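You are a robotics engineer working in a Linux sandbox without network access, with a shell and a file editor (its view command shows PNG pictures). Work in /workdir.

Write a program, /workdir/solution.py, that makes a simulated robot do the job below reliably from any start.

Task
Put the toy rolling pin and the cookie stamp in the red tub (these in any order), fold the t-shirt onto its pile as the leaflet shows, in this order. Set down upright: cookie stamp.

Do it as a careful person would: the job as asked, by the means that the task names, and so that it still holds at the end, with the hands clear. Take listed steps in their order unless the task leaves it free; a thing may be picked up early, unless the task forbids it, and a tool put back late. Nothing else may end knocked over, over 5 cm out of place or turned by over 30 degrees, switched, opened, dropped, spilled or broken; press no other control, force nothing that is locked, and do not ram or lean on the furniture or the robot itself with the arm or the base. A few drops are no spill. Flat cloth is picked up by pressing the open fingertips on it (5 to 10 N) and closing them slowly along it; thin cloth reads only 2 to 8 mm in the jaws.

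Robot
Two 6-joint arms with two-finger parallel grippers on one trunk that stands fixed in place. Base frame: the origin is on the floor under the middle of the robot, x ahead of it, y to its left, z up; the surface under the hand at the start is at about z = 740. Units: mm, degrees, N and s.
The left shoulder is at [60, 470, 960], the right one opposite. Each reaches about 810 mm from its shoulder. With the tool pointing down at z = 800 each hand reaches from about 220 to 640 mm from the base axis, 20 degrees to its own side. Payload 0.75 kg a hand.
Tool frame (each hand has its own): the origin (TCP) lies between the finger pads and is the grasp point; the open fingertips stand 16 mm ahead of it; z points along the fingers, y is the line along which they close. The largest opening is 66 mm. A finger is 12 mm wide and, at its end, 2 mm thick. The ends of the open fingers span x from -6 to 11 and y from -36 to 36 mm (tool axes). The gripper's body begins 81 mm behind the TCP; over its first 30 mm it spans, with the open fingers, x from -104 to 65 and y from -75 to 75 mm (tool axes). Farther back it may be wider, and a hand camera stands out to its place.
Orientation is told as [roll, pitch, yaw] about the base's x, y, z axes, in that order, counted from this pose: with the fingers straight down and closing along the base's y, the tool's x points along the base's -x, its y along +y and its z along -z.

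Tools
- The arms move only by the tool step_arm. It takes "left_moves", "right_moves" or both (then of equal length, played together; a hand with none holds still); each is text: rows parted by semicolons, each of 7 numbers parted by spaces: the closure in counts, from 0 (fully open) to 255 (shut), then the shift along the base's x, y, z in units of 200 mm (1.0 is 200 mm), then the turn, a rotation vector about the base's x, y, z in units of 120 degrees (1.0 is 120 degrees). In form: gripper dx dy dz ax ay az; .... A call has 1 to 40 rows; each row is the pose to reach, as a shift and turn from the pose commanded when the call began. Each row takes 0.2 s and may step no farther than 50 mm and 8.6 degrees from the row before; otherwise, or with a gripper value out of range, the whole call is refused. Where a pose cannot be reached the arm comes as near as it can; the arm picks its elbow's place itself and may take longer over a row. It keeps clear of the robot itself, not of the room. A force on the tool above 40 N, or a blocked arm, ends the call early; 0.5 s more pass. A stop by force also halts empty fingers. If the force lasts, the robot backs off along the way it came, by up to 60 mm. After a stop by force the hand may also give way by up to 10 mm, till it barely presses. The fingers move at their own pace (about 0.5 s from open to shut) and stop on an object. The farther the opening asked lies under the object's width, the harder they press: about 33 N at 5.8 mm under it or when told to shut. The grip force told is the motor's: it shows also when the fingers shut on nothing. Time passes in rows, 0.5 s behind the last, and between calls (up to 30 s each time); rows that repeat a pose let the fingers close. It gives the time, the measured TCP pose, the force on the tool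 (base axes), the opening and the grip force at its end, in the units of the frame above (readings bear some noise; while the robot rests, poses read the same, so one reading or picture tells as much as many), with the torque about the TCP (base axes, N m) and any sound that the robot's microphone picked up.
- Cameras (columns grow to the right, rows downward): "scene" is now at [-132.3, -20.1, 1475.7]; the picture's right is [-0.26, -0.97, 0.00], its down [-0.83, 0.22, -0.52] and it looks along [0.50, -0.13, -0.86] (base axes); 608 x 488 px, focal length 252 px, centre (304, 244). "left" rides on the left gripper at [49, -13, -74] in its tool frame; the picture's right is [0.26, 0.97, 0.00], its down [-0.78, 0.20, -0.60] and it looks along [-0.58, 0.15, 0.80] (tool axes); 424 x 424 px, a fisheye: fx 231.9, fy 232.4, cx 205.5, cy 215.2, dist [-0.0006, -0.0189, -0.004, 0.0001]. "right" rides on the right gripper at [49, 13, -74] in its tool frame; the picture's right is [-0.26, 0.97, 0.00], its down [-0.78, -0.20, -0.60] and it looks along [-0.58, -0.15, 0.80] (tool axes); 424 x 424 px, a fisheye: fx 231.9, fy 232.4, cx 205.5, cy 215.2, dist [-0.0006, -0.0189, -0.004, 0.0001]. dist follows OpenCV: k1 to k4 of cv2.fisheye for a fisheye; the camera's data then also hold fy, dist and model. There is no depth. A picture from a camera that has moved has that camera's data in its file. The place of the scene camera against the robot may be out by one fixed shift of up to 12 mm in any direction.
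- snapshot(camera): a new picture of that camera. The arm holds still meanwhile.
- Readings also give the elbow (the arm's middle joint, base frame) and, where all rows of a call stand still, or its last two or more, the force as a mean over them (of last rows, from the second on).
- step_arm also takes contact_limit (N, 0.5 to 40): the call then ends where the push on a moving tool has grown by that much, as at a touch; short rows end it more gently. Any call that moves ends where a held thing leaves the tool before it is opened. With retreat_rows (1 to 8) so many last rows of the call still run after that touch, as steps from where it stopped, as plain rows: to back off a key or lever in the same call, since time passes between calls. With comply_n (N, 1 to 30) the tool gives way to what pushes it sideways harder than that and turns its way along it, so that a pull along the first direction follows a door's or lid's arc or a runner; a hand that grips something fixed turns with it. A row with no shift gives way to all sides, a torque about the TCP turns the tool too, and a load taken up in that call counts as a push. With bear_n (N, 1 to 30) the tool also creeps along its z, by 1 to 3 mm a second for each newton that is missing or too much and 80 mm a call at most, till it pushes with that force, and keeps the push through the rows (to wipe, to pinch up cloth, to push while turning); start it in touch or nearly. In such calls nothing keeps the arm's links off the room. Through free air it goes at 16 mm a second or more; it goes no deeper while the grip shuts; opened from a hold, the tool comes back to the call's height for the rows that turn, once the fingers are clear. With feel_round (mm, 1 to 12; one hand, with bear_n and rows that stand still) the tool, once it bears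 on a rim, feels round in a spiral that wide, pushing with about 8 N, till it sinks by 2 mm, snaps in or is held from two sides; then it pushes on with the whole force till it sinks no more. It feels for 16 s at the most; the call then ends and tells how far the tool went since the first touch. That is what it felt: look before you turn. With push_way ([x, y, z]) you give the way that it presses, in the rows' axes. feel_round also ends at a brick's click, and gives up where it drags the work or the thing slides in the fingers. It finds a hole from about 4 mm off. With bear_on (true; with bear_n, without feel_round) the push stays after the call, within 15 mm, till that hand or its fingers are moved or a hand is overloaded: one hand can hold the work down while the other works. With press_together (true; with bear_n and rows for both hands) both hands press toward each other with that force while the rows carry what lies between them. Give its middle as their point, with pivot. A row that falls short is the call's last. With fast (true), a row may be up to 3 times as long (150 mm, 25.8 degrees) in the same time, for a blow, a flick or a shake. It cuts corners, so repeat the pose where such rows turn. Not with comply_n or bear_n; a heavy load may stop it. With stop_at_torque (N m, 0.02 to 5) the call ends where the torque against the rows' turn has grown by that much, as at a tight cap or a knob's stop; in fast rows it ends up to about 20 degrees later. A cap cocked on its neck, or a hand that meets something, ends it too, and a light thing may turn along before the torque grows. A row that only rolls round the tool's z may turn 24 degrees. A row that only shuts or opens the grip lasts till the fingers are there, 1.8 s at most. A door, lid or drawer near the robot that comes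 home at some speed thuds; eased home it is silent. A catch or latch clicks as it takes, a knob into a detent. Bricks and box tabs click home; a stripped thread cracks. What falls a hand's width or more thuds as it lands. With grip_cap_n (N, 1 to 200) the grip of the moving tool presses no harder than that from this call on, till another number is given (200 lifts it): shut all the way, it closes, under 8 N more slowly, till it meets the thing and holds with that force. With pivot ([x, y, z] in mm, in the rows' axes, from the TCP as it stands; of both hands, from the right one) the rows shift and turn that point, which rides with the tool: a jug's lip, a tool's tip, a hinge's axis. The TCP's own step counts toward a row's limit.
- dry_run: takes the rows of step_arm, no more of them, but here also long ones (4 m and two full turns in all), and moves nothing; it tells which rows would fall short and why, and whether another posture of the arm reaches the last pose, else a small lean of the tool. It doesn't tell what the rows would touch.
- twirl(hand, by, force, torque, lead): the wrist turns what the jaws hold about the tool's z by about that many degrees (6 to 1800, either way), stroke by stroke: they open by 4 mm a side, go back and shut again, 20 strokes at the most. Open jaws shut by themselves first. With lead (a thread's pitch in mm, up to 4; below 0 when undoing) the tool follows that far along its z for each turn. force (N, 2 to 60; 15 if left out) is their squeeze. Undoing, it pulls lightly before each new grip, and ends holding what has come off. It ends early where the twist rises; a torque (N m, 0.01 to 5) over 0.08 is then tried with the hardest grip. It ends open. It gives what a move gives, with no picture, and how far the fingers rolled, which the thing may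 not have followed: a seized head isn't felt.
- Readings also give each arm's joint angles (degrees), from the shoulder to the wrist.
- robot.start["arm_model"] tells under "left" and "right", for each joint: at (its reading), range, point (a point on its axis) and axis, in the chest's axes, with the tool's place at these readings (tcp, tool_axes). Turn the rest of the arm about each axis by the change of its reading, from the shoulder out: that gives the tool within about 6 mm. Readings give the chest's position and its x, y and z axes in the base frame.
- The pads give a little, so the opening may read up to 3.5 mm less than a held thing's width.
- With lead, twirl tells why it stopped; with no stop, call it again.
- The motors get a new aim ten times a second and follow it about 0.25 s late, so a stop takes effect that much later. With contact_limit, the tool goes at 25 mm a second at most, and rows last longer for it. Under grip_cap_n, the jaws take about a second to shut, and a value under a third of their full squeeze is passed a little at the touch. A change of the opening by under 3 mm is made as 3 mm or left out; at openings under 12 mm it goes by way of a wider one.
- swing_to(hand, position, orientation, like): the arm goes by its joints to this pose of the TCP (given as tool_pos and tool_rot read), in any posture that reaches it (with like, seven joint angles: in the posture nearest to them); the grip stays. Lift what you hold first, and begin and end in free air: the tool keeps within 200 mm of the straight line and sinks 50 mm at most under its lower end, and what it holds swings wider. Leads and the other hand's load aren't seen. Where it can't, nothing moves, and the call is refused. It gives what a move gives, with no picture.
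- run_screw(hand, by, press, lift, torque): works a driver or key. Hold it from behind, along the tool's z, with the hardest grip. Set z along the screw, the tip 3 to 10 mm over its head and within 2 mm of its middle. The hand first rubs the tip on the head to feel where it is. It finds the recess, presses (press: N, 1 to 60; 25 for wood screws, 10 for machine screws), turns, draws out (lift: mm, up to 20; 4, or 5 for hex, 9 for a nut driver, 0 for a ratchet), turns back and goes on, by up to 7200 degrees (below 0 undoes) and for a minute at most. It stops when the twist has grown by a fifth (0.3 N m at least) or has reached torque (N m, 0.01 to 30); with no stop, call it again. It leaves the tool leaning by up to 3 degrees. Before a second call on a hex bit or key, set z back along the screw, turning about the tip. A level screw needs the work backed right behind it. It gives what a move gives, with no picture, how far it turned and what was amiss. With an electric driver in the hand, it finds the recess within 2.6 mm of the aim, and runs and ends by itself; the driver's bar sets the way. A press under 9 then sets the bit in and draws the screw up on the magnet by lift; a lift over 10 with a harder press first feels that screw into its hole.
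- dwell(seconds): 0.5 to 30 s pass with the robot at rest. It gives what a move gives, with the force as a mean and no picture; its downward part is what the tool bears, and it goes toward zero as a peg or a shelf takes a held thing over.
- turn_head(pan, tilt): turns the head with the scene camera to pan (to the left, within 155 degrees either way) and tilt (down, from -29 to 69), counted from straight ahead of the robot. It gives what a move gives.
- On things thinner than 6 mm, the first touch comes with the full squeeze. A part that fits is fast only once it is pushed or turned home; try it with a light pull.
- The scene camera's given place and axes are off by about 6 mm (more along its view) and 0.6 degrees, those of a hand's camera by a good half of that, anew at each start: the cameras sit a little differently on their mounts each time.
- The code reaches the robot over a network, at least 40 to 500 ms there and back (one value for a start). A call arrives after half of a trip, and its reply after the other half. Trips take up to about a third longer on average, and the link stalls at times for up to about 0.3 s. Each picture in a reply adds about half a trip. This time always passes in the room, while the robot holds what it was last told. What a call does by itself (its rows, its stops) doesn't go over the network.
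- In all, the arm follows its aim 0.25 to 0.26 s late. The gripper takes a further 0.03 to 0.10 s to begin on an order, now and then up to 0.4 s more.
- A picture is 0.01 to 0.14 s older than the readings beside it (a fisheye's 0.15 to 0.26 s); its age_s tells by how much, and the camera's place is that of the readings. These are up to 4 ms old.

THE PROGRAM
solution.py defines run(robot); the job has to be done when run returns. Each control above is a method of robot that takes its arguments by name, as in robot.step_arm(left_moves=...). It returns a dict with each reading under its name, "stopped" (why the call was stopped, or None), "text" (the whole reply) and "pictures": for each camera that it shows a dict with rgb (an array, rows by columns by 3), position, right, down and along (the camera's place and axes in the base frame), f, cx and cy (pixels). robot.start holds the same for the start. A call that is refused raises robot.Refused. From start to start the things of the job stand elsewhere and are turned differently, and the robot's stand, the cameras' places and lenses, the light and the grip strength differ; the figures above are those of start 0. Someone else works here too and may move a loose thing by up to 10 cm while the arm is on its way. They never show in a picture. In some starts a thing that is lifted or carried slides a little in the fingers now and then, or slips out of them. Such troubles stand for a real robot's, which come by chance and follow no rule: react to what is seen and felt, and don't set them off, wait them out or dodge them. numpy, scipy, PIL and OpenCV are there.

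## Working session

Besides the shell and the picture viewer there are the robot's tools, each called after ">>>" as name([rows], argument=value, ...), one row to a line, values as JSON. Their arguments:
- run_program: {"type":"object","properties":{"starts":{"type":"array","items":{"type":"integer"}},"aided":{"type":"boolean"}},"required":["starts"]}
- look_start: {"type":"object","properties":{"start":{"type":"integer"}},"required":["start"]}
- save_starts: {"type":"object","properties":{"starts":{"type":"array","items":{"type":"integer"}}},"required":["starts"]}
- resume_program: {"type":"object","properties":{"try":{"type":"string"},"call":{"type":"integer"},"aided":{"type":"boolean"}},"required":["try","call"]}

Start 0 reads:
time_s: 0.0
left_tool_pos: [332.2, 122.4, 987.2]
left_tool_rot: [0.6, 0.4, 0.0]
left_wrist_force: [-0.2, 0.2, 0.1]
left_torque: [0.02, 0.02, -0.01]
left_gripper_width: 65.9
left_grip_force: 0.0
left_joint angles: [52.0, 17.5, 0.0, 80.4, 0.0, 82.8, 51.9]
left_elbow: [149.9, 353.9, 1228.0]
right_tool_pos: [366.1, -202.2, 1031.2]
right_tool_rot: [-0.3, 0.4, 0.2]
right_wrist_force: [0.6, -0.2, -0.3]
right_torque: [0.0, -0.01, -0.01]
right_gripper_width: 65.9
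right_grip_force: 0.1
right_joint angles: [41.1, 9.6, 0.0, 83.2, 0.0, 87.7, 40.9]
right_elbow: [142.1, -398.0, 1246.0]
chest position: [-0.1, -0.1, 959.9]
chest axes: [[1.0, 0.0004, 0.0], [-0.0004, 1.0, 0.0], [0.0, 0.0, 1.0]]
head pan, tilt: [-15.0, 58.8]
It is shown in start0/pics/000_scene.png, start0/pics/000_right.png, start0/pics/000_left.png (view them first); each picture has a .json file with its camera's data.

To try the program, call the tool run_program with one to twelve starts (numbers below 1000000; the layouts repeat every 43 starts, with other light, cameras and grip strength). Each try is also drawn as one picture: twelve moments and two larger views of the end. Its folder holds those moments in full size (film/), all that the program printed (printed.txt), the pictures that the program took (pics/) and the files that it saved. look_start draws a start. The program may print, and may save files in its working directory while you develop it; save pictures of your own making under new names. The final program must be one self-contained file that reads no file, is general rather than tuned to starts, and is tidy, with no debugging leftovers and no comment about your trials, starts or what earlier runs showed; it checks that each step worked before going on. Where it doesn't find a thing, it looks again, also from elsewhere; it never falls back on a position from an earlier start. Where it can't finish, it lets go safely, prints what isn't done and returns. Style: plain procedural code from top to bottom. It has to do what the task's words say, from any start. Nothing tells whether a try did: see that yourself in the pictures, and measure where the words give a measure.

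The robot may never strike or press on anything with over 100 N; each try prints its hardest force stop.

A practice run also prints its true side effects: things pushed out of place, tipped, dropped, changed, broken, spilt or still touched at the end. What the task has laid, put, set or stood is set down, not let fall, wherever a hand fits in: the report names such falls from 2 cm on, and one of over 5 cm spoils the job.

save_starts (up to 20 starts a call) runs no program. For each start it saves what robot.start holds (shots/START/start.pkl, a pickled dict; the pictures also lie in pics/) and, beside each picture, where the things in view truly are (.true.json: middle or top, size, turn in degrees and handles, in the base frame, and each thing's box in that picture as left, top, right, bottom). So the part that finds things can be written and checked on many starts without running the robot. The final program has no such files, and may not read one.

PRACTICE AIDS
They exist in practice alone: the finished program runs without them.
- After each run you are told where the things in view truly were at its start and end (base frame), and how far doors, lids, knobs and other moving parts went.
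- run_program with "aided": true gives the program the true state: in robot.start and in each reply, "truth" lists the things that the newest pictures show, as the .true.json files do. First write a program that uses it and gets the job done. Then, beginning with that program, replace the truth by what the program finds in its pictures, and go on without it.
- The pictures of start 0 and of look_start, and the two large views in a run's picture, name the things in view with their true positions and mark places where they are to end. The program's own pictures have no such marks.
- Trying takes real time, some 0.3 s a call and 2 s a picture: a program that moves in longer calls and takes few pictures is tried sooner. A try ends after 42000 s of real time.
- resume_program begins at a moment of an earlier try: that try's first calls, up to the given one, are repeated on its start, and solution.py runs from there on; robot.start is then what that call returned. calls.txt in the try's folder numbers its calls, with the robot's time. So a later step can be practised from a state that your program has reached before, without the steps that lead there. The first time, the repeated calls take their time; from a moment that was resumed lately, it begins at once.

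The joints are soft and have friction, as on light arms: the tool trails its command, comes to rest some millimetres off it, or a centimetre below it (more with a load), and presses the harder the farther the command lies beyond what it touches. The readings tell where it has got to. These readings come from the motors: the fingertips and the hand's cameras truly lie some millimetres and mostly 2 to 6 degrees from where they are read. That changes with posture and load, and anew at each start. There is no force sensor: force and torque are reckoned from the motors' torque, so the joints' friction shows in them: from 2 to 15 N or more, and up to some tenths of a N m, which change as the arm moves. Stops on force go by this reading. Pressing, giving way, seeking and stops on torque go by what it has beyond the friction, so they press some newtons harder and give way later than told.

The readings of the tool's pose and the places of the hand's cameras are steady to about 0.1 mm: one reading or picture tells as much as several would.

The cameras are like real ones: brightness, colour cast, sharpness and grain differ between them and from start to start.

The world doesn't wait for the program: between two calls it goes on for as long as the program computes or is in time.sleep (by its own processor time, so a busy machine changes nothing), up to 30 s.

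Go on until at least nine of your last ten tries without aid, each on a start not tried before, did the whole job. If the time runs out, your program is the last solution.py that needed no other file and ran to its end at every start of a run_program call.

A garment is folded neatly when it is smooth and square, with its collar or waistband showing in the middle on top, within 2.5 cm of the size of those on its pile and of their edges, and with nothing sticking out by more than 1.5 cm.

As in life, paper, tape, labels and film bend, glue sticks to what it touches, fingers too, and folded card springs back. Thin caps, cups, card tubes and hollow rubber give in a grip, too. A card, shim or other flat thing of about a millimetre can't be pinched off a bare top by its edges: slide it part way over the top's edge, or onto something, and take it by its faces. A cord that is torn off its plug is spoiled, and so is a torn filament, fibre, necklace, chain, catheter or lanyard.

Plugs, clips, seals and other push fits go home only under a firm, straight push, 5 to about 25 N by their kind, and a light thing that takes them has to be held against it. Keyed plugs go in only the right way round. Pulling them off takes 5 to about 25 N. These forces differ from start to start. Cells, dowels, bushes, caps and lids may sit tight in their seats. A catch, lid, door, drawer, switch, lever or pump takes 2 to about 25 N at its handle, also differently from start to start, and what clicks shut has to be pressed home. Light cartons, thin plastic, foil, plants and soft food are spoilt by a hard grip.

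```bash
cd /workdir; ls -laR . | head -50; cat start0/pics/*.json; nproc; free -g; python3 -c "import sys,numpy,scipy,cv2,PIL;print(sys.version,numpy.__version__,scipy.__version__,cv2.__version__,PIL.__version__)"; pip list 2>/dev/null
```

```text
.:
total 16
drwxr-xr-x  4 agent agent 4096 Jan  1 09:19 .
drwxr-xr-x 22 root  root  4096 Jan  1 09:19 ..
drwxr-xr-x  2 agent agent 4096 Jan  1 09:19 pics
drwxr-xr-x  3 agent agent 4096 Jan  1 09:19 start0

./pics:
total 8
drwxr-xr-x 2 agent agent 4096 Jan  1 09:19 .
drwxr-xr-x 4 agent agent 4096 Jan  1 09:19 ..

./start0:
total 12
drwxr-xr-x 3 agent agent 4096 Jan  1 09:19 .
drwxr-xr-x 4 agent agent 4096 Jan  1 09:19 ..
drwxr-xr-x 2 agent agent 4096 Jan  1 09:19 pics

./start0/pics:
total 908
drwxr-xr-x 2 agent agent   4096 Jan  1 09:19 .
drwxr-xr-x 3 agent agent   4096 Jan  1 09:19 ..
-rw-r--r-- 1 agent agent    273 Jan  1  1970 000_left.json
-rw-r--r-- 1 agent agent 276741 Jan  1  1970 000_left.png
-rw-r--r-- 1 agent agent    274 Jan  1  1970 000_right.json
-rw-r--r-- 1 agent agent 223524 Jan  1  1970 000_right.png
-rw-r--r-- 1 agent agent    197 Jan  1  1970 000_scene.json
-rw-r--r-- 1 agent agent 401557 Jan  1  1970 000_scene.png
{"position": [283.5, 108.5, 1061.1], "right": [-0.2536, 0.9672, 0.0133], "down": [0.7804, 0.1964, 0.5936], "along": [0.5716, 0.1609, -0.8047], "f": 231.9, "cx": 205.5, "cy": 215.2, "fy": 232.4, "dist": [-0.0006, -0.0189, -0.004, 0.0001], "model": "fisheye", "age_s": 0.234}{"position": [318.3, -189.5, 1105.1], "right": [0.2537, 0.9673, -0.0057], "down": [0.7804, -0.2013, 0.592], "along": [0.5715, -0.1546, -0.806], "f": 231.9, "cx": 205.5, "cy": 215.2, "fy": 232.4, "dist": [-0.0006, -0.0189, -0.004, 0.0001], "model": "fisheye", "age_s": 0.212}{"position": [-132.3, -20.1, 1475.7], "right": [-0.259, -0.9659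, 0.0], "down": [-0.8261, 0.2215, -0.5181], "along": [0.5005, -0.1342, -0.8553], "f": 251.6, "cx": 304.0, "cy": 244.0, "age_s": 0.046}2
               total        used        free      shared  buff/cache   available
Mem:               3           0           3           0           0           3
Swap:              0           0           0
3.13.15 (main, Aug  5 2026, 12:25:43) [GCC 15.3.0] 2.3.5 1.16.1 4.12.0 12.3.0
```

View /workdir/start0/pics/000_scene.png

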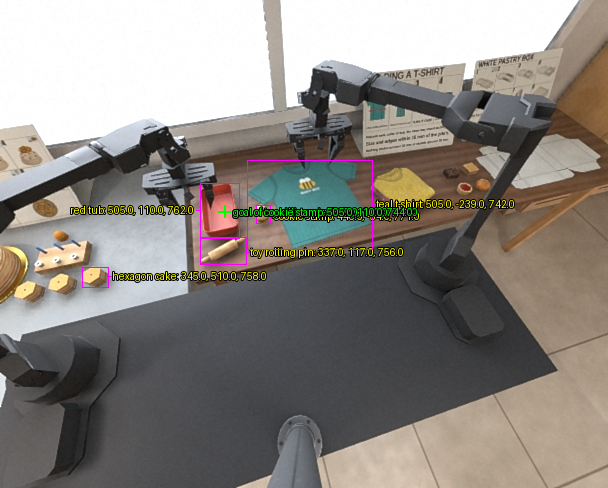

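View /workdir/start0/pics/000_right.png

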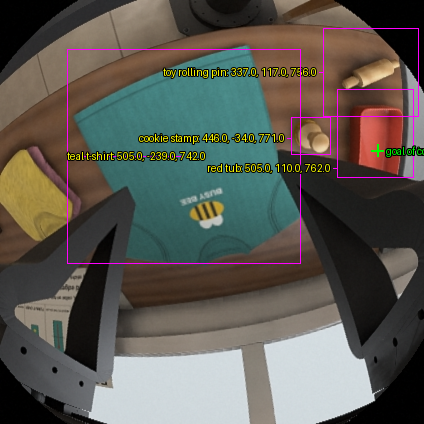

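View /workdir/start0/pics/000_left.png

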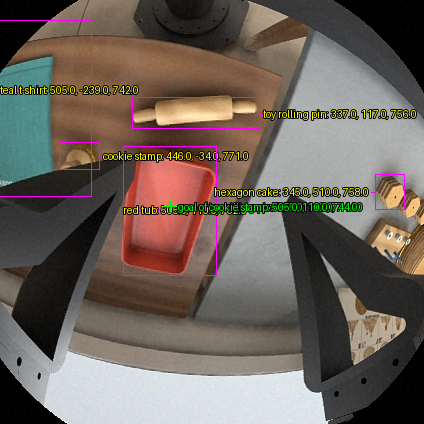

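>>> save_starts(starts=[0,1,2,3,4,5,6,7,8,9,10,11,12,13,14,15,16,17,18,19])

```text
shots/0: start.pkl, pics/000_scene.true.json, pics/000_right.true.json, pics/000_left.true.json
shots/1: start.pkl, pics/000_scene.true.json, pics/000_right.true.json, pics/000_left.true.json
shots/2: start.pkl, pics/000_scene.true.json, pics/000_right.true.json, pics/000_left.true.json
shots/3: start.pkl, pics/000_scene.true.json, pics/000_right.true.json, pics/000_left.true.json
shots/4: start.pkl, pics/000_scene.true.json, pics/000_right.true.json, pics/000_left.true.json
shots/5: start.pkl, pics/000_scene.true.json, pics/000_right.true.json, pics/000_left.true.json
shots/6: start.pkl, pics/000_scene.true.json, pics/000_right.true.json, pics/000_left.true.json
shots/7: start.pkl, pics/000_scene.true.json, pics/000_right.true.json, pics/000_left.true.json
shots/8: start.pkl, pics/000_scene.true.json, pics/000_right.true.json, pics/000_left.true.json
shots/9: start.pkl, pics/000_scene.true.json, pics/000_right.true.json, pics/000_left.true.json
shots/10: start.pkl, pics/000_scene.true.json, pics/000_right.true.json, pics/000_left.true.json
shots/11: start.pkl, pics/000_scene.true.json, pics/000_right.true.json, pics/000_left.true.json
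shots/12: start.pkl, pics/000_scene.true.json, pics/000_right.true.json, pics/000_left.true.json
shots/13: start.pkl, pics/000_scene.true.json, pics/000_right.true.json, pics/000_left.true.json
shots/14: start.pkl, pics/000_scene.true.json, pics/000_right.true.json, pics/000_left.true.json
shots/15: start.pkl, pics/000_scene.true.json, pics/000_right.true.json, pics/000_left.true.json
shots/16: start.pkl, pics/000_scene.true.json, pics/000_right.true.json, pics/000_left.true.json
shots/17: start.pkl, pics/000_scene.true.json, pics/000_right.true.json, pics/000_left.true.json
shots/18: start.pkl, pics/000_scene.true.json, pics/000_right.true.json, pics/000_left.true.json
shots/19: start.pkl, pics/000_scene.true.json, pics/000_right.true.json, pics/000_left.true.json
```

>>> look_start(start=1)

```text
time_s: 0.0
left_tool_pos: [361.6, 211.4, 1063.4]
left_tool_rot: [0.4, 0.5, 0.0]
left_wrist_force: [-0.6, -0.5, -0.2]
left_torque: [-0.03, 0.01, 0.0]
left_gripper_width: 66.0
left_grip_force: 0.1
left_joint angles: [40.6, 7.8, 0.0, 79.5, 0.0, 93.4, 40.6]
left_elbow: [135.9, 405.0, 1249.0]
right_tool_pos: [282.8, -65.9, 1078.5]
right_tool_rot: [-0.6, 0.3, 0.1]
right_wrist_force: [-0.3, -0.2, 0.2]
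right_torque: [0.02, 0.0, -0.01]
right_gripper_width: 66.0
right_grip_force: 0.1
right_joint angles: [61.1, 22.8, 0.0, 54.7, 0.0, 103.2, 61.0]
right_elbow: [142.9, -320.1, 1213.1]
chest position: [-0.1, 0.1, 959.9]
chest axes: [[1.0, 0.0, 0.0], [0.0, 1.0, 0.0], [0.0, 0.0, 1.0]]
head pan, tilt: [-10.8, 58.7]
pictures: runs/002_start1/pics/000_scene.png, runs/002_start1/pics/000_right.png, runs/002_start1/pics/000_left.png
```

```bash
cd /workdir; ls shots/0 shots/0/pics; for c in scene left right; do echo $c; cat shots/0/pics/000_$c.true.json; echo; done; python3 -c "
import pickle,numpy as np
s=pickle.load(open('shots/0/start.pkl','rb'))
for k,v in s.items():
    if k=='pictures':
        for c,p in v.items(): print(c,{a:(b if a!='rgb' else b.shape) for a,b in p.items()})
    else: print(k,repr(v))
"
```

```text
shots/0:
pics
start.pkl

shots/0/pics:
000_left.json
000_left.png
000_left.true.json
000_right.json
000_right.png
000_right.true.json
000_scene.json
000_scene.png
000_scene.true.json
scene
{"time_s": 0.0, "things": [{"name": "toy rolling pin", "centre": [337.0, 117.0, 756.0], "size": [160.0, 32.0, 32.0], "yaw": -70.0, "tilt": 0, "foot_top_z": [740.0, 772.0], "box": [200, 237, 246, 264]}, {"name": "kid tub", "top": [505.0, 110.0, 744.0], "size": [101.0, 196.0], "yaw": -90.0}, {"name": "cookie stamp", "centre": [446.0, -34.0, 771.0], "size": [50.0, 50.0, 62.0], "yaw": -109.0, "tilt": 0, "foot_top_z": [740.0, 802.0], "box": [256, 205, 270, 223]}, {"name": "teal t-shirt", "centre": [505.0, -239.0, 742.0], "corners": [[287.0, -107.0, 742.0], [314.0, -407.0, 743.0], [626.0, -460.0, 743.0], [586.0, -1.0, 743.0]], "top_z": 748.0, "own_corners": [[287.0, -107.0, 742.0], [314.0, -407.0, 743.0], [626.0, -460.0, 743.0], [586.0, -1.0, 743.0]], "lies_open": 1.0, "neck": [684.0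, -224.0, 742.0], "box": [247, 160, 372, 249]}, {"name": "red tub", "centre": [505.0, 110.0, 762.0], "size": [115.0, 210.0, 45.0], "yaw": -90.0, "tilt": 0, "foot_top_z": [740.0, 785.0], "box": [200, 183, 239, 238]}, {"name": "hexagon cake", "centre": [345.0, 510.0, 758.0], "size": [50.0, 58.0, 36.0], "yaw": -90.0, "tilt": 0, "foot_top_z": [740.0, 776.0], "box": [82, 267, 108, 287]}]}
left
{"time_s": 0.0, "things": [{"name": "toy rolling pin", "centre": [337.0, 117.0, 756.0], "size": [160.0, 32.0, 32.0], "yaw": -70.0, "tilt": 0, "foot_top_z": [740.0, 772.0], "box": [132, 97, 259, 128]}, {"name": "kid tub", "top": [505.0, 110.0, 744.0], "size": [101.0, 196.0], "yaw": -90.0}, {"name": "cookie stamp", "centre": [446.0, -34.0, 771.0], "size": [50.0, 50.0, 62.0], "yaw": -109.0, "tilt": 0, "foot_top_z": [740.0, 802.0], "box": [59, 142, 99, 169]}, {"name": "teal t-shirt", "centre": [505.0, -239.0, 742.0], "corners": [[287.0, -107.0, 742.0], [314.0, -407.0, 743.0], [626.0, -460.0, 743.0], [586.0, -1.0, 743.0]], "top_z": 748.0, "own_corners": [[287.0, -107.0, 742.0], [314.0, -407.0, 743.0], [626.0, -460.0, 743.0], [586.0, -1.0, 743.0]], "lies_open": 1.0, "neck": [684.0, -224.0, 742.0], "box": [-46, 20, 91, 196]}, {"name": "red tub", "centre": [505.0, 110.0, 762.0], "size": [115.0, 210.0, 45.0], "yaw": -90.0, "tilt": 0, "foot_top_z": [740.0, 785.0], "box": [123, 146, 216, 275]}, {"name": "hexagon cake", "centre": [345.0, 510.0, 758.0], "size": [50.0, 58.0, 36.0], "yaw": -90.0, "tilt": 0, "foot_top_z": [740.0, 776.0], "box": [375, 174, 404, 209]}]}
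right
{"time_s": 0.0, "things": [{"name": "toy rolling pin", "centre": [337.0, 117.0, 756.0], "size": [160.0, 32.0, 32.0], "yaw": -70.0, "tilt": 0, "foot_top_z": [740.0, 772.0], "box": [323, 28, 418, 116]}, {"name": "kid tub", "top": [505.0, 110.0, 744.0], "size": [101.0, 196.0], "yaw": -90.0}, {"name": "cookie stamp", "centre": [446.0, -34.0, 771.0], "size": [50.0, 50.0, 62.0], "yaw": -109.0, "tilt": 0, "foot_top_z": [740.0, 802.0], "box": [291, 117, 330, 154]}, {"name": "teal t-shirt", "centre": [505.0, -239.0, 742.0], "corners": [[287.0, -107.0, 742.0], [314.0, -407.0, 743.0], [626.0, -460.0, 743.0], [586.0, -1.0, 743.0]], "top_z": 748.0, "own_corners": [[287.0, -107.0, 742.0], [314.0, -407.0, 743.0], [626.0, -460.0, 743.0], [586.0, -1.0, 743.0]], "lies_open": 1.0, "neck": [684.0, -224.0, 742.0], "box": [67, 49, 300, 263]}, {"name": "red tub", "centre": [505.0, 110.0, 762.0], "size": [115.0, 210.0, 45.0], "yaw": -90.0, "tilt": 0, "foot_top_z": [740.0, 785.0], "box": [337, 89, 413, 177]}, {"name": "hexagon cake", "centre": [345.0, 510.0, 758.0], "size": [50.0, 58.0, 36.0], "yaw": -90.0, "tilt": 0, "foot_top_z": [740.0, 776.0]}]}
stopped None
text 'time_s: 0.0\nleft_tool_pos: [332.2, 122.4, 987.2]\nleft_tool_rot: [0.6, 0.4, 0.0]\nleft_wrist_force: [-0.2, 0.2, 0.1]\nleft_torque: [0.02, 0.02, -0.01]\nleft_gripper_width: 65.9\nleft_grip_force: 0.0\nleft_joint angles: [52.0, 17.5, 0.0, 80.4, 0.0, 82.8, 51.9]\nleft_elbow: [149.9, 353.9, 1228.0]\nright_tool_pos: [366.1, -202.2, 1031.2]\nright_tool_rot: [-0.3, 0.4, 0.2]\nright_wrist_force: [0.6, -0.2, -0.3]\nright_torque: [0.0, -0.01, -0.01]\nright_gripper_width: 65.9\nright_grip_force: 0.1\nright_joint angles: [41.1, 9.6, 0.0, 83.2, 0.0, 87.7, 40.9]\nright_elbow: [142.1, -398.0, 1246.0]\nchest position: [-0.1, -0.1, 959.9]\nchest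 axes: [[1.0, 0.0004, 0.0], [-0.0004, 1.0, 0.0], [0.0, 0.0, 1.0]]\nhead pan, tilt: [-15.0, 58.8]'
time_s 0.0
left_tool_pos [332.2, 122.4, 987.2]
left_tool_rot [0.6, 0.4, 0.0]
left_wrist_force [-0.2, 0.2, 0.1]
left_torque [0.02, 0.02, -0.01]
left_gripper_width 65.9
left_grip_force 0.0
left_joint angles [52.0, 17.5, 0.0, 80.4, 0.0, 82.8, 51.9]
left_elbow [149.9, 353.9, 1228.0]
right_tool_pos [366.1, -202.2, 1031.2]
right_tool_rot [-0.3, 0.4, 0.2]
right_wrist_force [0.6, -0.2, -0.3]
right_torque [0.0, -0.01, -0.01]
right_gripper_width 65.9
right_grip_force 0.1
right_joint angles [41.1, 9.6, 0.0, 83.2, 0.0, 87.7, 40.9]
right_elbow [142.1, -398.0, 1246.0]
chest position [-0.1, -0.1, 959.9]
chest axes [[1.0, 0.0004, 0.0], [-0.0004, 1.0, 0.0], [0.0, 0.0, 1.0]]
head pan, tilt [-15.0, 58.8]
scene {'position': array([-132.3,  -20.1, 1475.7]), 'right': array([-0.259 , -0.9659,  0.    ]), 'down': array([-0.8261,  0.2215, -0.5181]), 'along': array([ 0.5005, -0.1342, -0.8553]), 'f': 251.6, 'cx': 304.0, 'cy': 244.0, 'age_s': 0.046, 'rgb': (488, 608, 3)}
right {'position': array([ 318.3, -189.5, 1105.1]), 'right': array([ 0.2537,  0.9673, -0.0057]), 'down': array([ 0.7804, -0.2013,  0.592 ]), 'along': array([ 0.5715, -0.1546, -0.806 ]), 'f': 231.9, 'cx': 205.5, 'cy': 215.2, 'fy': 232.4, 'dist': array([-0.0006, -0.0189, -0.004 ,  0.0001]), 'model': 'fisheye', 'age_s': 0.212, 'rgb': (424, 424, 3)}
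left {'position': array([ 283.5,  108.5, 1061.1]), 'right': array([-0.2536,  0.9672,  0.0133]), 'down': array([0.7804, 0.1964, 0.5936]), 'along': array([ 0.5716,  0.1609, -0.8047]), 'f': 231.9, 'cx': 205.5, 'cy': 215.2, 'fy': 232.4, 'dist': array([-0.0006, -0.0189, -0.004 ,  0.0001]), 'model': 'fisheye', 'age_s': 0.234, 'rgb': (424, 424, 3)}
arm_model {'left': {'at': [51.96, 17.49, 0.0, 80.4, -0.03, 82.85, 51.85], 'range': [[-175.0, 175.0], [-104.0, 70.0], [0.0, 0.0], [2.0, 178.0], [-175.0, 175.0], [-105.0, 126.0], [-175.0, 175.0]], 'point': [[60.0, 470.0, -48.1], [60.0, 470.0, 0.0], [60.0, 470.0, 0.0], [150.5, 354.3, 268.2], [272.6, 198.2, 240.8], [333.6, 120.2, 227.1], [332.9, 121.3, 122.4]], 'axis': [[0.0, 0.0, -1.0], [0.7876, 0.6162, 0.0], [0.0, 0.0, 0.0], [0.7876, 0.6162, 0.0], [-0.6103, 0.7802, 0.1372], [0.7877, 0.6161, 0.0005], [0.0074, -0.0104, 0.9999]], 'slides': [False, False, False, False, False, False, False], 'tcp': [332.2, 122.3, 27.4], 'tool_axes': [[-1.0, 0.0012, 0.0067], [0.0012, 0.9999, 0.0104], [-0.0067, 0.0104, -0.9999]]}, 'right': {'at': [41.13, 9.62, 0.0, 83.25, 0.04, 87.66, 40.87], 'range': [[-175.0, 175.0], [-104.0, 70.0], [0.0, 0.0], [2.0, 178.0], [-175.0, 175.0], [-105.0, 126.0], [-175.0, 175.0]], 'point': [[60.0, -470.0, -48.0], [60.0, -470.0, 0.0], [60.0, -470.0, 0.0], [142.0, -398.4, 285.8], [292.5, -267.0, 275.8], [367.7, -201.3, 270.8], [366.9, -201.9, 166.1]], 'axis': [[0.0, 0.0, 1.0], [-0.6577, 0.7533, 0.0], [0.0, 0.0, 0.0], [-0.6577, 0.7533, 0.0], [0.7523, 0.6569, -0.0501], [-0.6577, 0.7533, 0.0007], [-0.0075, -0.0056, -1.0]], 'slides': [False, False, False, False, False, False, False], 'tcp': [366.3, -202.4, 71.1], 'tool_axes': [[-1.0, -0.0036, 0.0067], [-0.0036, 1.0, -0.0055], [-0.0067, -0.0056, -1.0]]}}
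```

View /workdir/runs/002_start1/pics/000_scene.png

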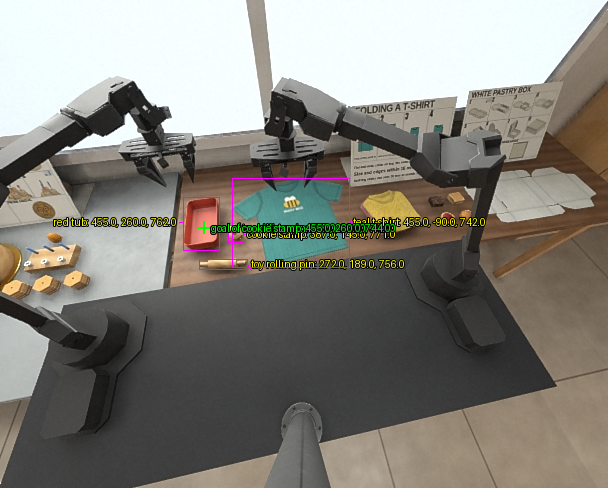

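>>> save_starts(starts=[20,21,22,23,24,25,26,27,28,29])

```text
shots/20: start.pkl, pics/000_scene.true.json, pics/000_right.true.json, pics/000_left.true.json
shots/21: start.pkl, pics/000_scene.true.json, pics/000_right.true.json, pics/000_left.true.json
shots/22: start.pkl, pics/000_scene.true.json, pics/000_right.true.json, pics/000_left.true.json
shots/23: start.pkl, pics/000_scene.true.json, pics/000_right.true.json, pics/000_left.true.json
shots/24: start.pkl, pics/000_scene.true.json, pics/000_right.true.json, pics/000_left.true.json
shots/25: start.pkl, pics/000_scene.true.json, pics/000_right.true.json, pics/000_left.true.json
shots/26: start.pkl, pics/000_scene.true.json, pics/000_right.true.json, pics/000_left.true.json
shots/27: start.pkl, pics/000_scene.true.json, pics/000_right.true.json, pics/000_left.true.json
shots/28: start.pkl, pics/000_scene.true.json, pics/000_right.true.json, pics/000_left.true.json
shots/29: start.pkl, pics/000_scene.true.json, pics/000_right.true.json, pics/000_left.true.json
```

```bash
cd /workdir; mkdir -p v; cat > tab.py <<'E'
import json,pickle,glob,numpy as np,cv2
for s in range(30):
    T={}
    for c in ('scene','left','right'):
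        for t in json.load(open(f'shots/{s}/pics/000_{c}.true.json'))['things']: T.setdefault(t['name'],t)
    st=pickle.load(open(f'shots/{s}/start.pkl','rb'))
    o=f'{s:2d} '
    for n,t in T.items():
        if n in('kid tub',):continue
        if 'shirt' in n: o+=f"| {n} {t['centre']} neck {t['neck'][:2]} c {[c[:2] for c in t['own_corners']]} "
        else: o+=f"| {n.split()[-1]} {t['centre']} {t['yaw']} {t['size'] if s<3 else ''}"
    print(o.replace('.0',''), st['head pan, tilt'])
ims=[pickle.load(open(f'shots/{s}/start.pkl','rb'))['pictures']['scene']['rgb'][40:300,60:608,::-1] for s in range(12)]
cv2.imwrite('v/m.png',np.vstack([np.hstack(ims[i:i+3]) for i in range(0,12,3)]))
E
python3 tab.py
```

```text
 0 | pin [337, 117, 756] -70 [160, 32, 32]| stamp [446, -34, 771] -109 [50, 50, 62]| teal t-shirt [505, -239, 742] neck [684, -224] c [[287, -107], [314, -407], [626, -460], [586, -1]] | tub [505, 110, 762] -90 [115, 210, 45]| cake [345, 510, 758] -90 [50, 58, 36] [-15.0, 58.8]
 1 | pin [272, 189, 756] -98 [160, 32, 32]| stamp [387, 145, 771] -105 [50, 50, 62]| teal t-shirt [455, -90, 742] neck [634, -74] c [[237, 43], [264, -257], [576, -310], [536, 149]] | tub [455, 260, 762] -90 [115, 210, 45] [-10.8, 58.7]
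 2 | pin [322, 210, 756] -102 [160, 32, 32]| stamp [468, 77, 771] -90 [50, 50, 62]| teal t-shirt [505, -140, 742] neck [684, -124] c [[287, -7], [314, -307], [626, -360], [586, 99]] | tub [505, 210, 762] -90 [115, 210, 45] [-10.4, 54.8]
 3 | pin [371, 156, 756] 79 | stamp [440, -7, 771] -114 | teal t-shirt [555, -190, 742] neck [734, -174] c [[337, -57], [364, -357], [676, -410], [636, 49]] | tub [555, 160, 762] -90  [-6.8, 48.9]Traceback (most recent call last):
  File "/workdir/tab.py", line 10, in <module>
    if 'shirt' in n: o+=f"| {n} {t['centre']} neck {t['neck'][:2]} c {[c[:2] for c in t['own_corners']]} "
                                                    ~^^^^^^^^
KeyError: 'neck'
```

View /workdir/v/m.png

```text
The path /workdir/v/m.png does not exist. Please provide a valid path.
```

```bash
cd /workdir; sed -i "s/if 'shirt' in n:/if 'neck' in t:/; s/else: o+=f\"| {n.split()\[-1\]} {t\['centre'\]} {t\['yaw'\]}/else: o+=f\"| {n} {t.get('centre')} {t.get('yaw')}/" tab.py; python3 tab.py; cat shots/4/pics/000_scene.true.json
```

```text
 0 | toy rolling pin [337, 117, 756] -70 [160, 32, 32]| cookie stamp [446, -34, 771] -109 [50, 50, 62]| teal t-shirt [505, -239, 742] neck [684, -224] c [[287, -107], [314, -407], [626, -460], [586, -1]] | red tub [505, 110, 762] -90 [115, 210, 45]| hexagon cake [345, 510, 758] -90 [50, 58, 36] [-15.0, 58.8]
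 1 | toy rolling pin [272, 189, 756] -98 [160, 32, 32]| cookie stamp [387, 145, 771] -105 [50, 50, 62]| teal t-shirt [455, -90, 742] neck [634, -74] c [[237, 43], [264, -257], [576, -310], [536, 149]] | red tub [455, 260, 762] -90 [115, 210, 45] [-10.8, 58.7]
 2 | toy rolling pin [322, 210, 756] -102 [160, 32, 32]| cookie stamp [468, 77, 771] -90 [50, 50, 62]| teal t-shirt [505, -140, 742] neck [684, -124] c [[287, -7], [314, -307], [626, -360], [586, 99]] | red tub [505, 210, 762] -90 [115, 210, 45] [-10.4, 54.8]
 3 | toy rolling pin [371, 156, 756] 79 | cookie stamp [440, -7, 771] -114 | teal t-shirt [555, -190, 742] neck [734, -174] c [[337, -57], [364, -357], [676, -410], [636, 49]] | red tub [555, 160, 762] -90  [-6.8, 48.9]
 4 | toy rolling pin [311, 80, 756] -94 | cookie stamp [308, -57, 771] -105 | teal t-shirt [505, -240, 742] neck [684, -224] c [[287, -107], [314, -407], [626, -460], [586, -1]] | red tub [505, 110, 762] -90 | folded yellow t-shirt [398, -610, 770] -95 | folded pink t-shirt [403, -606, 750] -98  [-22.5, 54.4]
 5 | toy rolling pin [355, 86, 756] -82 | cookie stamp [492, 11, 771] -60 | teal t-shirt [555, -189, 742] neck [734, -174] c [[337, -57], [364, -357], [676, -410], [635, 49]] | red tub [555, 160, 762] -90  [-18.6, 55.2]
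 6 | toy rolling pin [342, 103, 756] -90 | cookie stamp [452, 52, 771] -78 | teal t-shirt [505, -140, 742] neck [684, -124] c [[287, -7], [314, -307], [626, -360], [586, 99]] | red tub [505, 210, 762] -90 | folded yellow t-shirt [431, -462, 770] -110 | folded pink t-shirt [434, -460, 750] -112  [4.9, 44.1]
 7 | toy rolling pin [317, 130, 756] -86 | cookie stamp [448, 100, 771] -117 | teal t-shirt [505, -140, 742] neck [684, -124] c [[287, -7], [314, -307], [626, -360], [586, 99]] | red tub [505, 210, 762] -90 | folded yellow t-shirt [422, -537, 770] -112 | folded pink t-shirt [425, -535, 750] -115  [-7.5, 62.3]
 8 | toy rolling pin [320, 84, 756] -79 | cookie stamp [463, 95, 771] -94 | teal t-shirt [505, -140, 742] neck [684, -124] c [[287, -7], [314, -307], [626, -360], [586, 99]] | red tub [505, 210, 762] -90  [-20.9, 46.9]
 9 | toy rolling pin [283, 204, 756] -87 | cookie stamp [396, 107, 771] -99 | teal t-shirt [455, -90, 742] neck [634, -74] c [[237, 43], [264, -257], [576, -310], [536, 149]] | red tub [455, 260, 762] -90  [-7.0, 54.6]
10 | toy rolling pin [327, 166, 756] 119 | cookie stamp [368, 19, 771] -51 | teal t-shirt [505, -190, 742] neck [684, -174] c [[287, -57], [314, -357], [626, -410], [586, 49]] | red tub [505, 160, 762] -90  [-0.9, 44.5]
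11 | toy rolling pin [354, 167, 756] -96 | cookie stamp [430, 37, 771] -104 | teal t-shirt [555, -189, 742] neck [734, -174] c [[337, -57], [364, -357], [676, -410], [635, 49]] | red tub [555, 160, 762] -90  [-3.2, 55.4]
12 | toy rolling pin [366, 127, 756] -103 | cookie stamp [504, -1, 771] -79 | teal t-shirt [555, -190, 742] neck [734, -174] c [[337, -57], [364, -357], [676, -410], [636, 49]] | red tub [555, 160, 762] -90  [-8.9, 55.8]
13 | toy rolling pin [327, 151, 756] 67 | cookie stamp [442, -51, 771] -58 | teal t-shirt [505, -239, 742] neck [684, -224] c [[287, -107], [314, -407], [626, -460], [586, -1]] | red tub [505, 110, 762] -90 | folded yellow t-shirt [399, -598, 770] -88 | folded pink t-shirt [405, -593, 750] -91  [-12.1, 58.7]
14 | toy rolling pin [357, 68, 756] -94 | cookie stamp [478, 38, 771] -86 | teal t-shirt [555, -189, 742] neck [734, -174] c [[337, -57], [364, -357], [676, -410], [635, 49]] | red tub [555, 160, 762] -90  [-11.4, 49.3]
15 | toy rolling pin [323, 146, 756] -106 | cookie stamp [461, 61, 771] -70 | teal t-shirt [505, -140, 742] neck [684, -124] c [[287, -7], [314, -307], [626, -360], [586, 99]] | red tub [505, 210, 762] -90 | folded yellow t-shirt [399, -442, 770] -89 | folded pink t-shirt [405, -437, 750] -91  [-10.5, 62.3]
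16 | toy rolling pin [282, 118, 756] -81 | cookie stamp [383, 33, 771] -99 | teal t-shirt [455, -190, 742] neck [634, -174] c [[237, -57], [264, -357], [576, -410], [536, 49]] | red tub [455, 160, 762] -90  [-6.2, 61.1]
17 | toy rolling pin [316, 63, 756] -97 | cookie stamp [397, -10, 771] -102 | teal t-shirt [505, -240, 742] neck [684, -224] c [[287, -107], [314, -407], [626, -460], [586, -1]] | red tub [505, 110, 762] -90  [-4.5, 55.0]
18 | toy rolling pin [367, 173, 756] -107 | cookie stamp [426, -8, 771] -118 | teal t-shirt [555, -190, 742] neck [734, -174] c [[337, -57], [364, -357], [676, -410], [636, 49]] | red tub [555, 160, 762] -90 | folded yellow t-shirt [441, -553, 770] -91 | folded pink t-shirt [447, -548, 750] -94  [-3.7, 43.9]
19 | toy rolling pin [284, 159, 756] -68 | cookie stamp [306, -7, 771] -73 | teal t-shirt [455, -190, 742] neck [634, -174] c [[237, -57], [264, -357], [576, -410], [536, 49]] | red tub [455, 160, 762] -90  [-23.1, 59.3]
20 | toy rolling pin [309, 81, 756] -86 | cookie stamp [452, -41, 771] -114 | teal t-shirt [505, -240, 742] neck [684, -224] c [[287, -107], [314, -407], [626, -460], [586, -1]] | red tub [505, 110, 762] -90 | folded yellow t-shirt [409, -568, 770] -75 | folded pink t-shirt [412, -558, 750] -77  [-2.2, 55.1]
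21 | toy rolling pin [382, 135, 756] -76 | cookie stamp [438, 4, 771] -82 | teal t-shirt [555, -239, 742] neck [734, -224] c [[337, -107], [364, -407], [676, -460], [636, -1]] | red tub [555, 110, 762] -90  [-0.4, 58.8]
22 | toy rolling pin [304, 53, 756] -83 | cookie stamp [483, 0, 771] -78 | teal t-shirt [505, -239, 742] neck [684, -224] c [[287, -107], [314, -407], [626, -460], [586, -1]] | red tub [505, 110, 762] -90  [-7.2, 49.7]
23 | toy rolling pin [289, 184, 756] -85 | cookie stamp [397, 147, 771] -105 | teal t-shirt [455, -89, 742] neck [634, -74] c [[237, 43], [264, -257], [576, -310], [535, 149]] | red tub [455, 260, 762] -90  [7.9, 62.4]
24 | toy rolling pin [324, 165, 756] -95 | cookie stamp [403, 23, 771] -72 | teal t-shirt [505, -190, 742] neck [684, -174] c [[287, -57], [314, -357], [626, -410], [586, 49]] | red tub [505, 160, 762] -90  [-19.5, 54.1]
25 | toy rolling pin [356, 86, 756] -78 | cookie stamp [444, 9, 771] -102 | teal t-shirt [555, -190, 742] neck [734, -174] c [[337, -57], [364, -357], [676, -410], [636, 49]] | red tub [555, 160, 762] -90  [-4.9, 48.6]
26 | toy rolling pin [313, 90, 756] -92 | cookie stamp [445, 102, 771] -78 | teal t-shirt [505, -140, 742] neck [684, -124] c [[287, -7], [314, -307], [626, -360], [586, 99]] | red tub [505, 210, 762] -90  [0.2, 51.2]
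27 | toy rolling pin [357, 127, 756] -95 | cookie stamp [508, 2, 771] -89 | teal t-shirt [555, -189, 742] neck [734, -174] c [[337, -57], [364, -357], [676, -410], [635, 49]] | red tub [555, 160, 762] -90  [-5.8, 61.2]
28 | toy rolling pin [324, 104, 756] -85 | cookie stamp [457, -39, 771] -72 | teal t-shirt [505, -240, 742] neck [684, -224] c [[287, -107], [314, -407], [626, -460], [586, -1]] | red tub [505, 110, 762] -90  [-10.3, 43.2]
29 | toy rolling pin [347, 122, 756] -91 | cookie stamp [417, -14, 771] -85 | teal t-shirt [555, -190, 742] neck [734, -174] c [[337, -57], [364, -357], [676, -410], [636, 49]] | red tub [555, 160, 762] -90 | folded yellow t-shirt [502, -573, 770] -109  [-20.9, 48.0]
{"time_s": 0.0, "things": [{"name": "toy rolling pin", "centre": [311.0, 80.0, 756.0], "size": [160.0, 32.0, 32.0], "yaw": -94.0, "tilt": 0, "foot_top_z": [740.0, 772.0], "box": [175, 279, 235, 301]}, {"name": "kid tub", "top": [505.0, 110.0, 744.0], "size": [101.0, 196.0], "yaw": -90.0}, {"name": "cookie stamp", "centre": [308.0, -57.0, 771.0], "size": [50.0, 50.0, 62.0], "yaw": -105.0, "tilt": 0, "foot_top_z": [740.0, 802.0], "box": [245, 263, 263, 285]}, {"name": "teal t-shirt", "centre": [505.0, -240.0, 742.0], "corners": [[287.0, -107.0, 742.0], [314.0, -407.0, 743.0], [626.0, -460.0, 743.0], [586.0, -1.0, 743.0]], "top_z": 748.0, "own_corners": [[287.0, -107.0, 742.0], [314.0, -407.0, 743.0], [626.0, -460.0, 743.0], [586.0, -1.0, 743.0]], "lies_open": 1.0, "neck": [684.0, -224.0, 742.0], "box": [214, 172, 361, 277]}, {"name": "red tub", "centre": [505.0, 110.0, 762.0], "size": [115.0, 210.0, 45.0], "yaw": -90.0, "tilt": 0, "foot_top_z": [740.0, 785.0], "box": [157, 206, 207, 272]}, {"name": "folded yellow t-shirt", "centre": [398.0, -610.0, 770.0], "size": [180.0, 199.0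, 20.0], "yaw": -95.0, "tilt": 0, "foot_top_z": [760.0, 781.0], "box": [372, 178, 438, 223]}, {"name": "folded pink t-shirt", "centre": [403.0, -606.0, 750.0], "size": [180.0, 199.0, 20.0], "yaw": -98.0, "tilt": 0, "foot_top_z": [737.0, 762.0], "box": [369, 189, 432, 226]}]}
```

View /workdir/v/m.png

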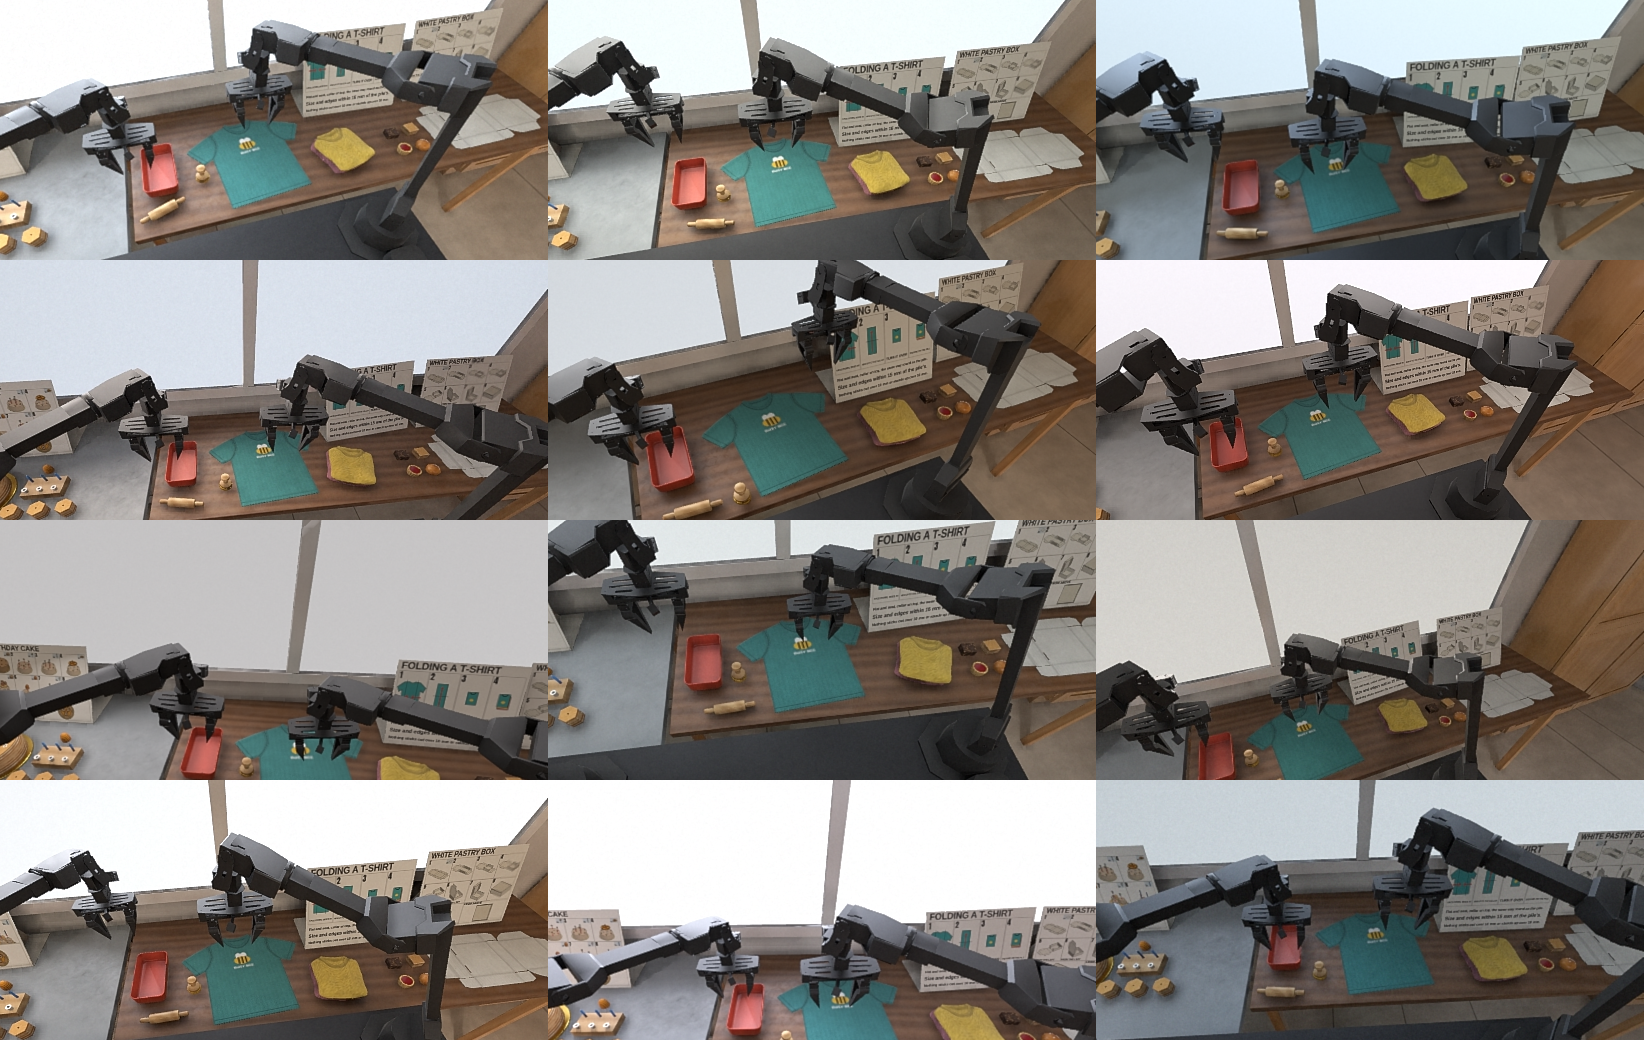

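```bash
cd /workdir; cat > solution.py <<'E'
import numpy as np
from scipy.spatial.transform import Rotation as Rot
R0=np.diag([-1.,1,-1])
def rot(rpy): return Rot.from_euler('xyz',rpy,degrees=True).as_matrix()@R0
def run(robot):
    st=robot.start
    cmd={h:(np.array(st[h+'_tool_pos']),rot(st[h+'_tool_rot'])) for h in('left','right')}
    def move(h,p,rpy,g=0):
        p0,Ra=cmd[h]; d=np.array(p)-p0; rv=Rot.from_matrix(rot(rpy)@Ra.T).as_rotvec(degrees=True)
        n=int(max(np.linalg.norm(d)/30,np.linalg.norm(rv)/6,1))+1
        rows=['%d %s'%(g,' '.join('%.5f'%x for x in np.r_[d*k/n/200,rv*k/n/120])) for k in range(1,n+1)]
        r=robot.step_arm(**{h+'_moves':';'.join(rows)})
        cmd[h]=(np.array(p,float),rot(rpy))
        print(h,p,rpy); print(r['text']); print(list(r.keys()), list(r.get('pictures',{}).keys()))
        return r
    move('right',[400,-430,1000],[0,-30,0])
    r=robot.snapshot(camera='right'); print(r['text'], r.keys())
    move('right',[520,-430,900],[0,-45,0])
    robot.snapshot(camera='right')
    move('right',[560,-370,910],[0,-45,0])
    robot.snapshot(camera='right')
    move('right',[560,-480,910],[0,-45,0])
    robot.snapshot(camera='right')
    move('right',[560,-430,860],[0,-45,0])
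    robot.snapshot(camera='right')
    move('right',[400,-430,1000],[0,0,0])
    robot.snapshot(camera='right')
    move('right',[300,-600,1000],[0,0,0])
    r=robot.turn_head(pan=-25,tilt=40); print(r['text'])
    robot.snapshot(camera='scene')
E
```

```text
(no output)
```

>>> run_program(starts=[1], aided=true)

```text
start 1: the program ran to its end; ended at 16 s after 15 calls; force stops 0; side effects: none; picture: runs/004_start1/film.png
truly, at the start (base frame, mm): toy rolling pin middle [272.0, 189.0, 756.0], turned -98.0 degrees; kid tub top [455.0, 260.0, 744.0], turned -90.0 degrees; cookie stamp middle [387.0, 145.0, 771.0], turned -105.0 degrees; teal t-shirt middle [455.0, -90.0, 742.0], its own corners (two of the hem, then the upper outer ends) [[237.0, 43.0, 742.0], [264.0, -257.0, 743.0], [576.0, -310.0, 743.0], [536.0, 149.0, 743.0]], the middle of its top edge [634.0, -74.0, 742.0], 100% lying open; red tub middle [455.0, 260.0, 762.0], turned -90.0 degrees
truly, at the end (base frame, mm): toy rolling pin middle [272.0, 189.0, 756.0], turned -98.0 degrees; kid tub top [455.0, 260.0, 744.0], turned -90.0 degrees; cookie stamp middle [387.0, 145.0, 771.0], turned -105.0 degrees; teal t-shirt middle [455.0, -90.0, 742.0], its own corners (two of the hem, then the upper outer ends) [[237.0, 43.0, 742.0], [264.0, -257.0, 743.0], [576.0, -310.0, 743.0], [536.0, 149.0, 743.0]], the middle of its top edge [634.0, -74.0, 742.0], 100% lying open; jam tart middle [315.0, -665.0, 750.0], turned -90.0 degrees; chocolate brownie middle [405.0, -665.0, 751.0], turned -95.0 degrees; honey bun middle [315.0, -750.0, 752.0], turned -90.0 degrees; cake square middle [405.0, -750.0, 752.0], turned -86.0 degrees; folded yellow t-shirt middle [383.0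, -456.0, 770.0], turned -81.0 degrees; red tub middle [455.0, 260.0, 762.0], turned -90.0 degrees; folded pink t-shirt middle [388.0, -447.0, 750.0], turned -83.0 degrees; white pastry box inner wall middle [390.0, -852.0, 741.0], turned to 0.0 degrees (shut 90.0, open 0.0); white pastry box wall top middle [390.0, -879.0, 741.0], turned to -0.0 degrees (shut 90.0, open 0.0); white pastry box right front ear middle [284.0, -906.0, 741.0], turned to -0.0 degrees (shut 90.0, open 0.0); t-shirt leaflet middle [647.0, -561.0, 873.0], turned -91.0 degrees; white pastry box front wall middle [390.0, -907.0, 741.0], turned to -0.0 degrees (shut 90.0, open 0.0)
truly, parts that move: white pastry box inner wall turns from 90 (shut) to 0 (open) degrees: 0 at the start, 0 to 0 on the way, 0 at the end; white pastry box wall top turns from 90 (shut) to 0 (open) degrees: -0 at the start, -0 to -0 on the way, -0 at the end; white pastry box right front ear turns from 90 (shut) to 0 (open) degrees: -0 at the start, -0 to -0 on the way, -0 at the end; white pastry box front wall turns from 90 (shut) to 0 (open) degrees: -0 at the start, -0 to -0 on the way, -0 at the end
 0.0], [0.0, 1.0, 0.0], [0.0, 0.0, 1.0]]
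head pan, tilt: [-10.8, 58.7]
['stopped', 'text', 'time_s', 'left_tool_pos', 'left_tool_rot', 'left_wrist_force', 'left_torque', 'left_gripper_width', 'left_grip_force', 'left_joint angles', 'left_elbow', 'right_tool_pos', 'right_tool_rot', 'right_wrist_force', 'right_torque', 'right_gripper_width', 'right_grip_force', 'right_joint angles', 'right_elbow', "right joints allow a turn about the tool's z of", 'chest position', 'chest axes', 'head pan, tilt', 'truth', 'pictures'] []
right [300, -600, 1000] [0, 0, 0]
time_s: 14.3
left_tool_pos: [361.7, 211.4, 1063.4]
left_tool_rot: [0.5, 0.4, 0.0]
left_wrist_force: [-0.4, 0.8, 0.2]
left_torque: [-0.03, 0.02, -0.02]
left_gripper_width: 66.0
left_grip_force: 0.0
left_joint angles: [40.6, 7.8, 0.0, 79.5, 0.0, 93.4, 40.6]
left_elbow: [135.9, 405.0, 1249.0]
right_tool_pos: [304.7, -621.7, 1022.3]
right_tool_rot: [2.1, 0.7, 0.0]
right_wrist_force: [5.1, -2.3, 1.5]
right_torque: [0.05, -0.08, -0.02]
right_gripper_width: 66.0
right_grip_force: 0.1
right_joint angles: [-32.8, -11.8, 0.0, 110.2, 1.4, 83.3, -33.0]
right_elbow: [58.0, -468.1, 1266.0]
right joints allow a turn about the tool's z of: [200.0, -140.0]
chest position: [-0.1, 0.1, 959.9]
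chest axes: [[1.0, 0.0, 0.0], [0.0, 1.0, 0.0], [0.0, 0.0, 1.0]]
head pan, tilt: [-10.8, 58.7]
['stopped', 'text', 'time_s', 'left_tool_pos', 'left_tool_rot', 'left_wrist_force', 'left_torque', 'left_gripper_width', 'left_grip_force', 'left_joint angles', 'left_elbow', 'right_tool_pos', 'right_tool_rot', 'right_wrist_force', 'right_torque', 'right_gripper_width', 'right_grip_force', 'right_joint angles', 'right_elbow', "right joints allow a turn about the tool's z of", 'chest position', 'chest axes', 'head pan, tilt', 'truth', 'pictures'] []
time_s: 15.7
left_tool_pos: [361.7, 211.4, 1063.4]
left_tool_rot: [0.5, 0.4, 0.0]
left_wrist_force: [-0.6, 0.3, -0.4]
left_torque: [-0.02, 0.02, 0.0]
left_gripper_width: 66.0
left_grip_force: 0.0
left_joint angles: [40.6, 7.8, 0.0, 79.5, 0.0, 93.4, 40.6]
left_elbow: [135.9, 405.0, 1249.0]
right_tool_pos: [303.4, -622.9, 1022.2]
right_tool_rot: [2.1, 0.7, -0.1]
right_wrist_force: [4.9, -2.0, 0.4]
right_torque: [-0.04, -0.1, -0.03]
right_gripper_width: 66.0
right_grip_force: 0.2
right_joint angles: [-33.1, -11.8, 0.0, 110.3, 1.4, 83.3, -33.2]
right_elbow: [56.9, -468.0, 1266.0]
chest position: [-0.1, 0.1, 959.9]
chest axes: [[1.0, 0.0, 0.0], [0.0, 1.0, 0.0], [0.0, 0.0, 1.0]]
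head pan, tilt: [-24.9, 40.0]
```

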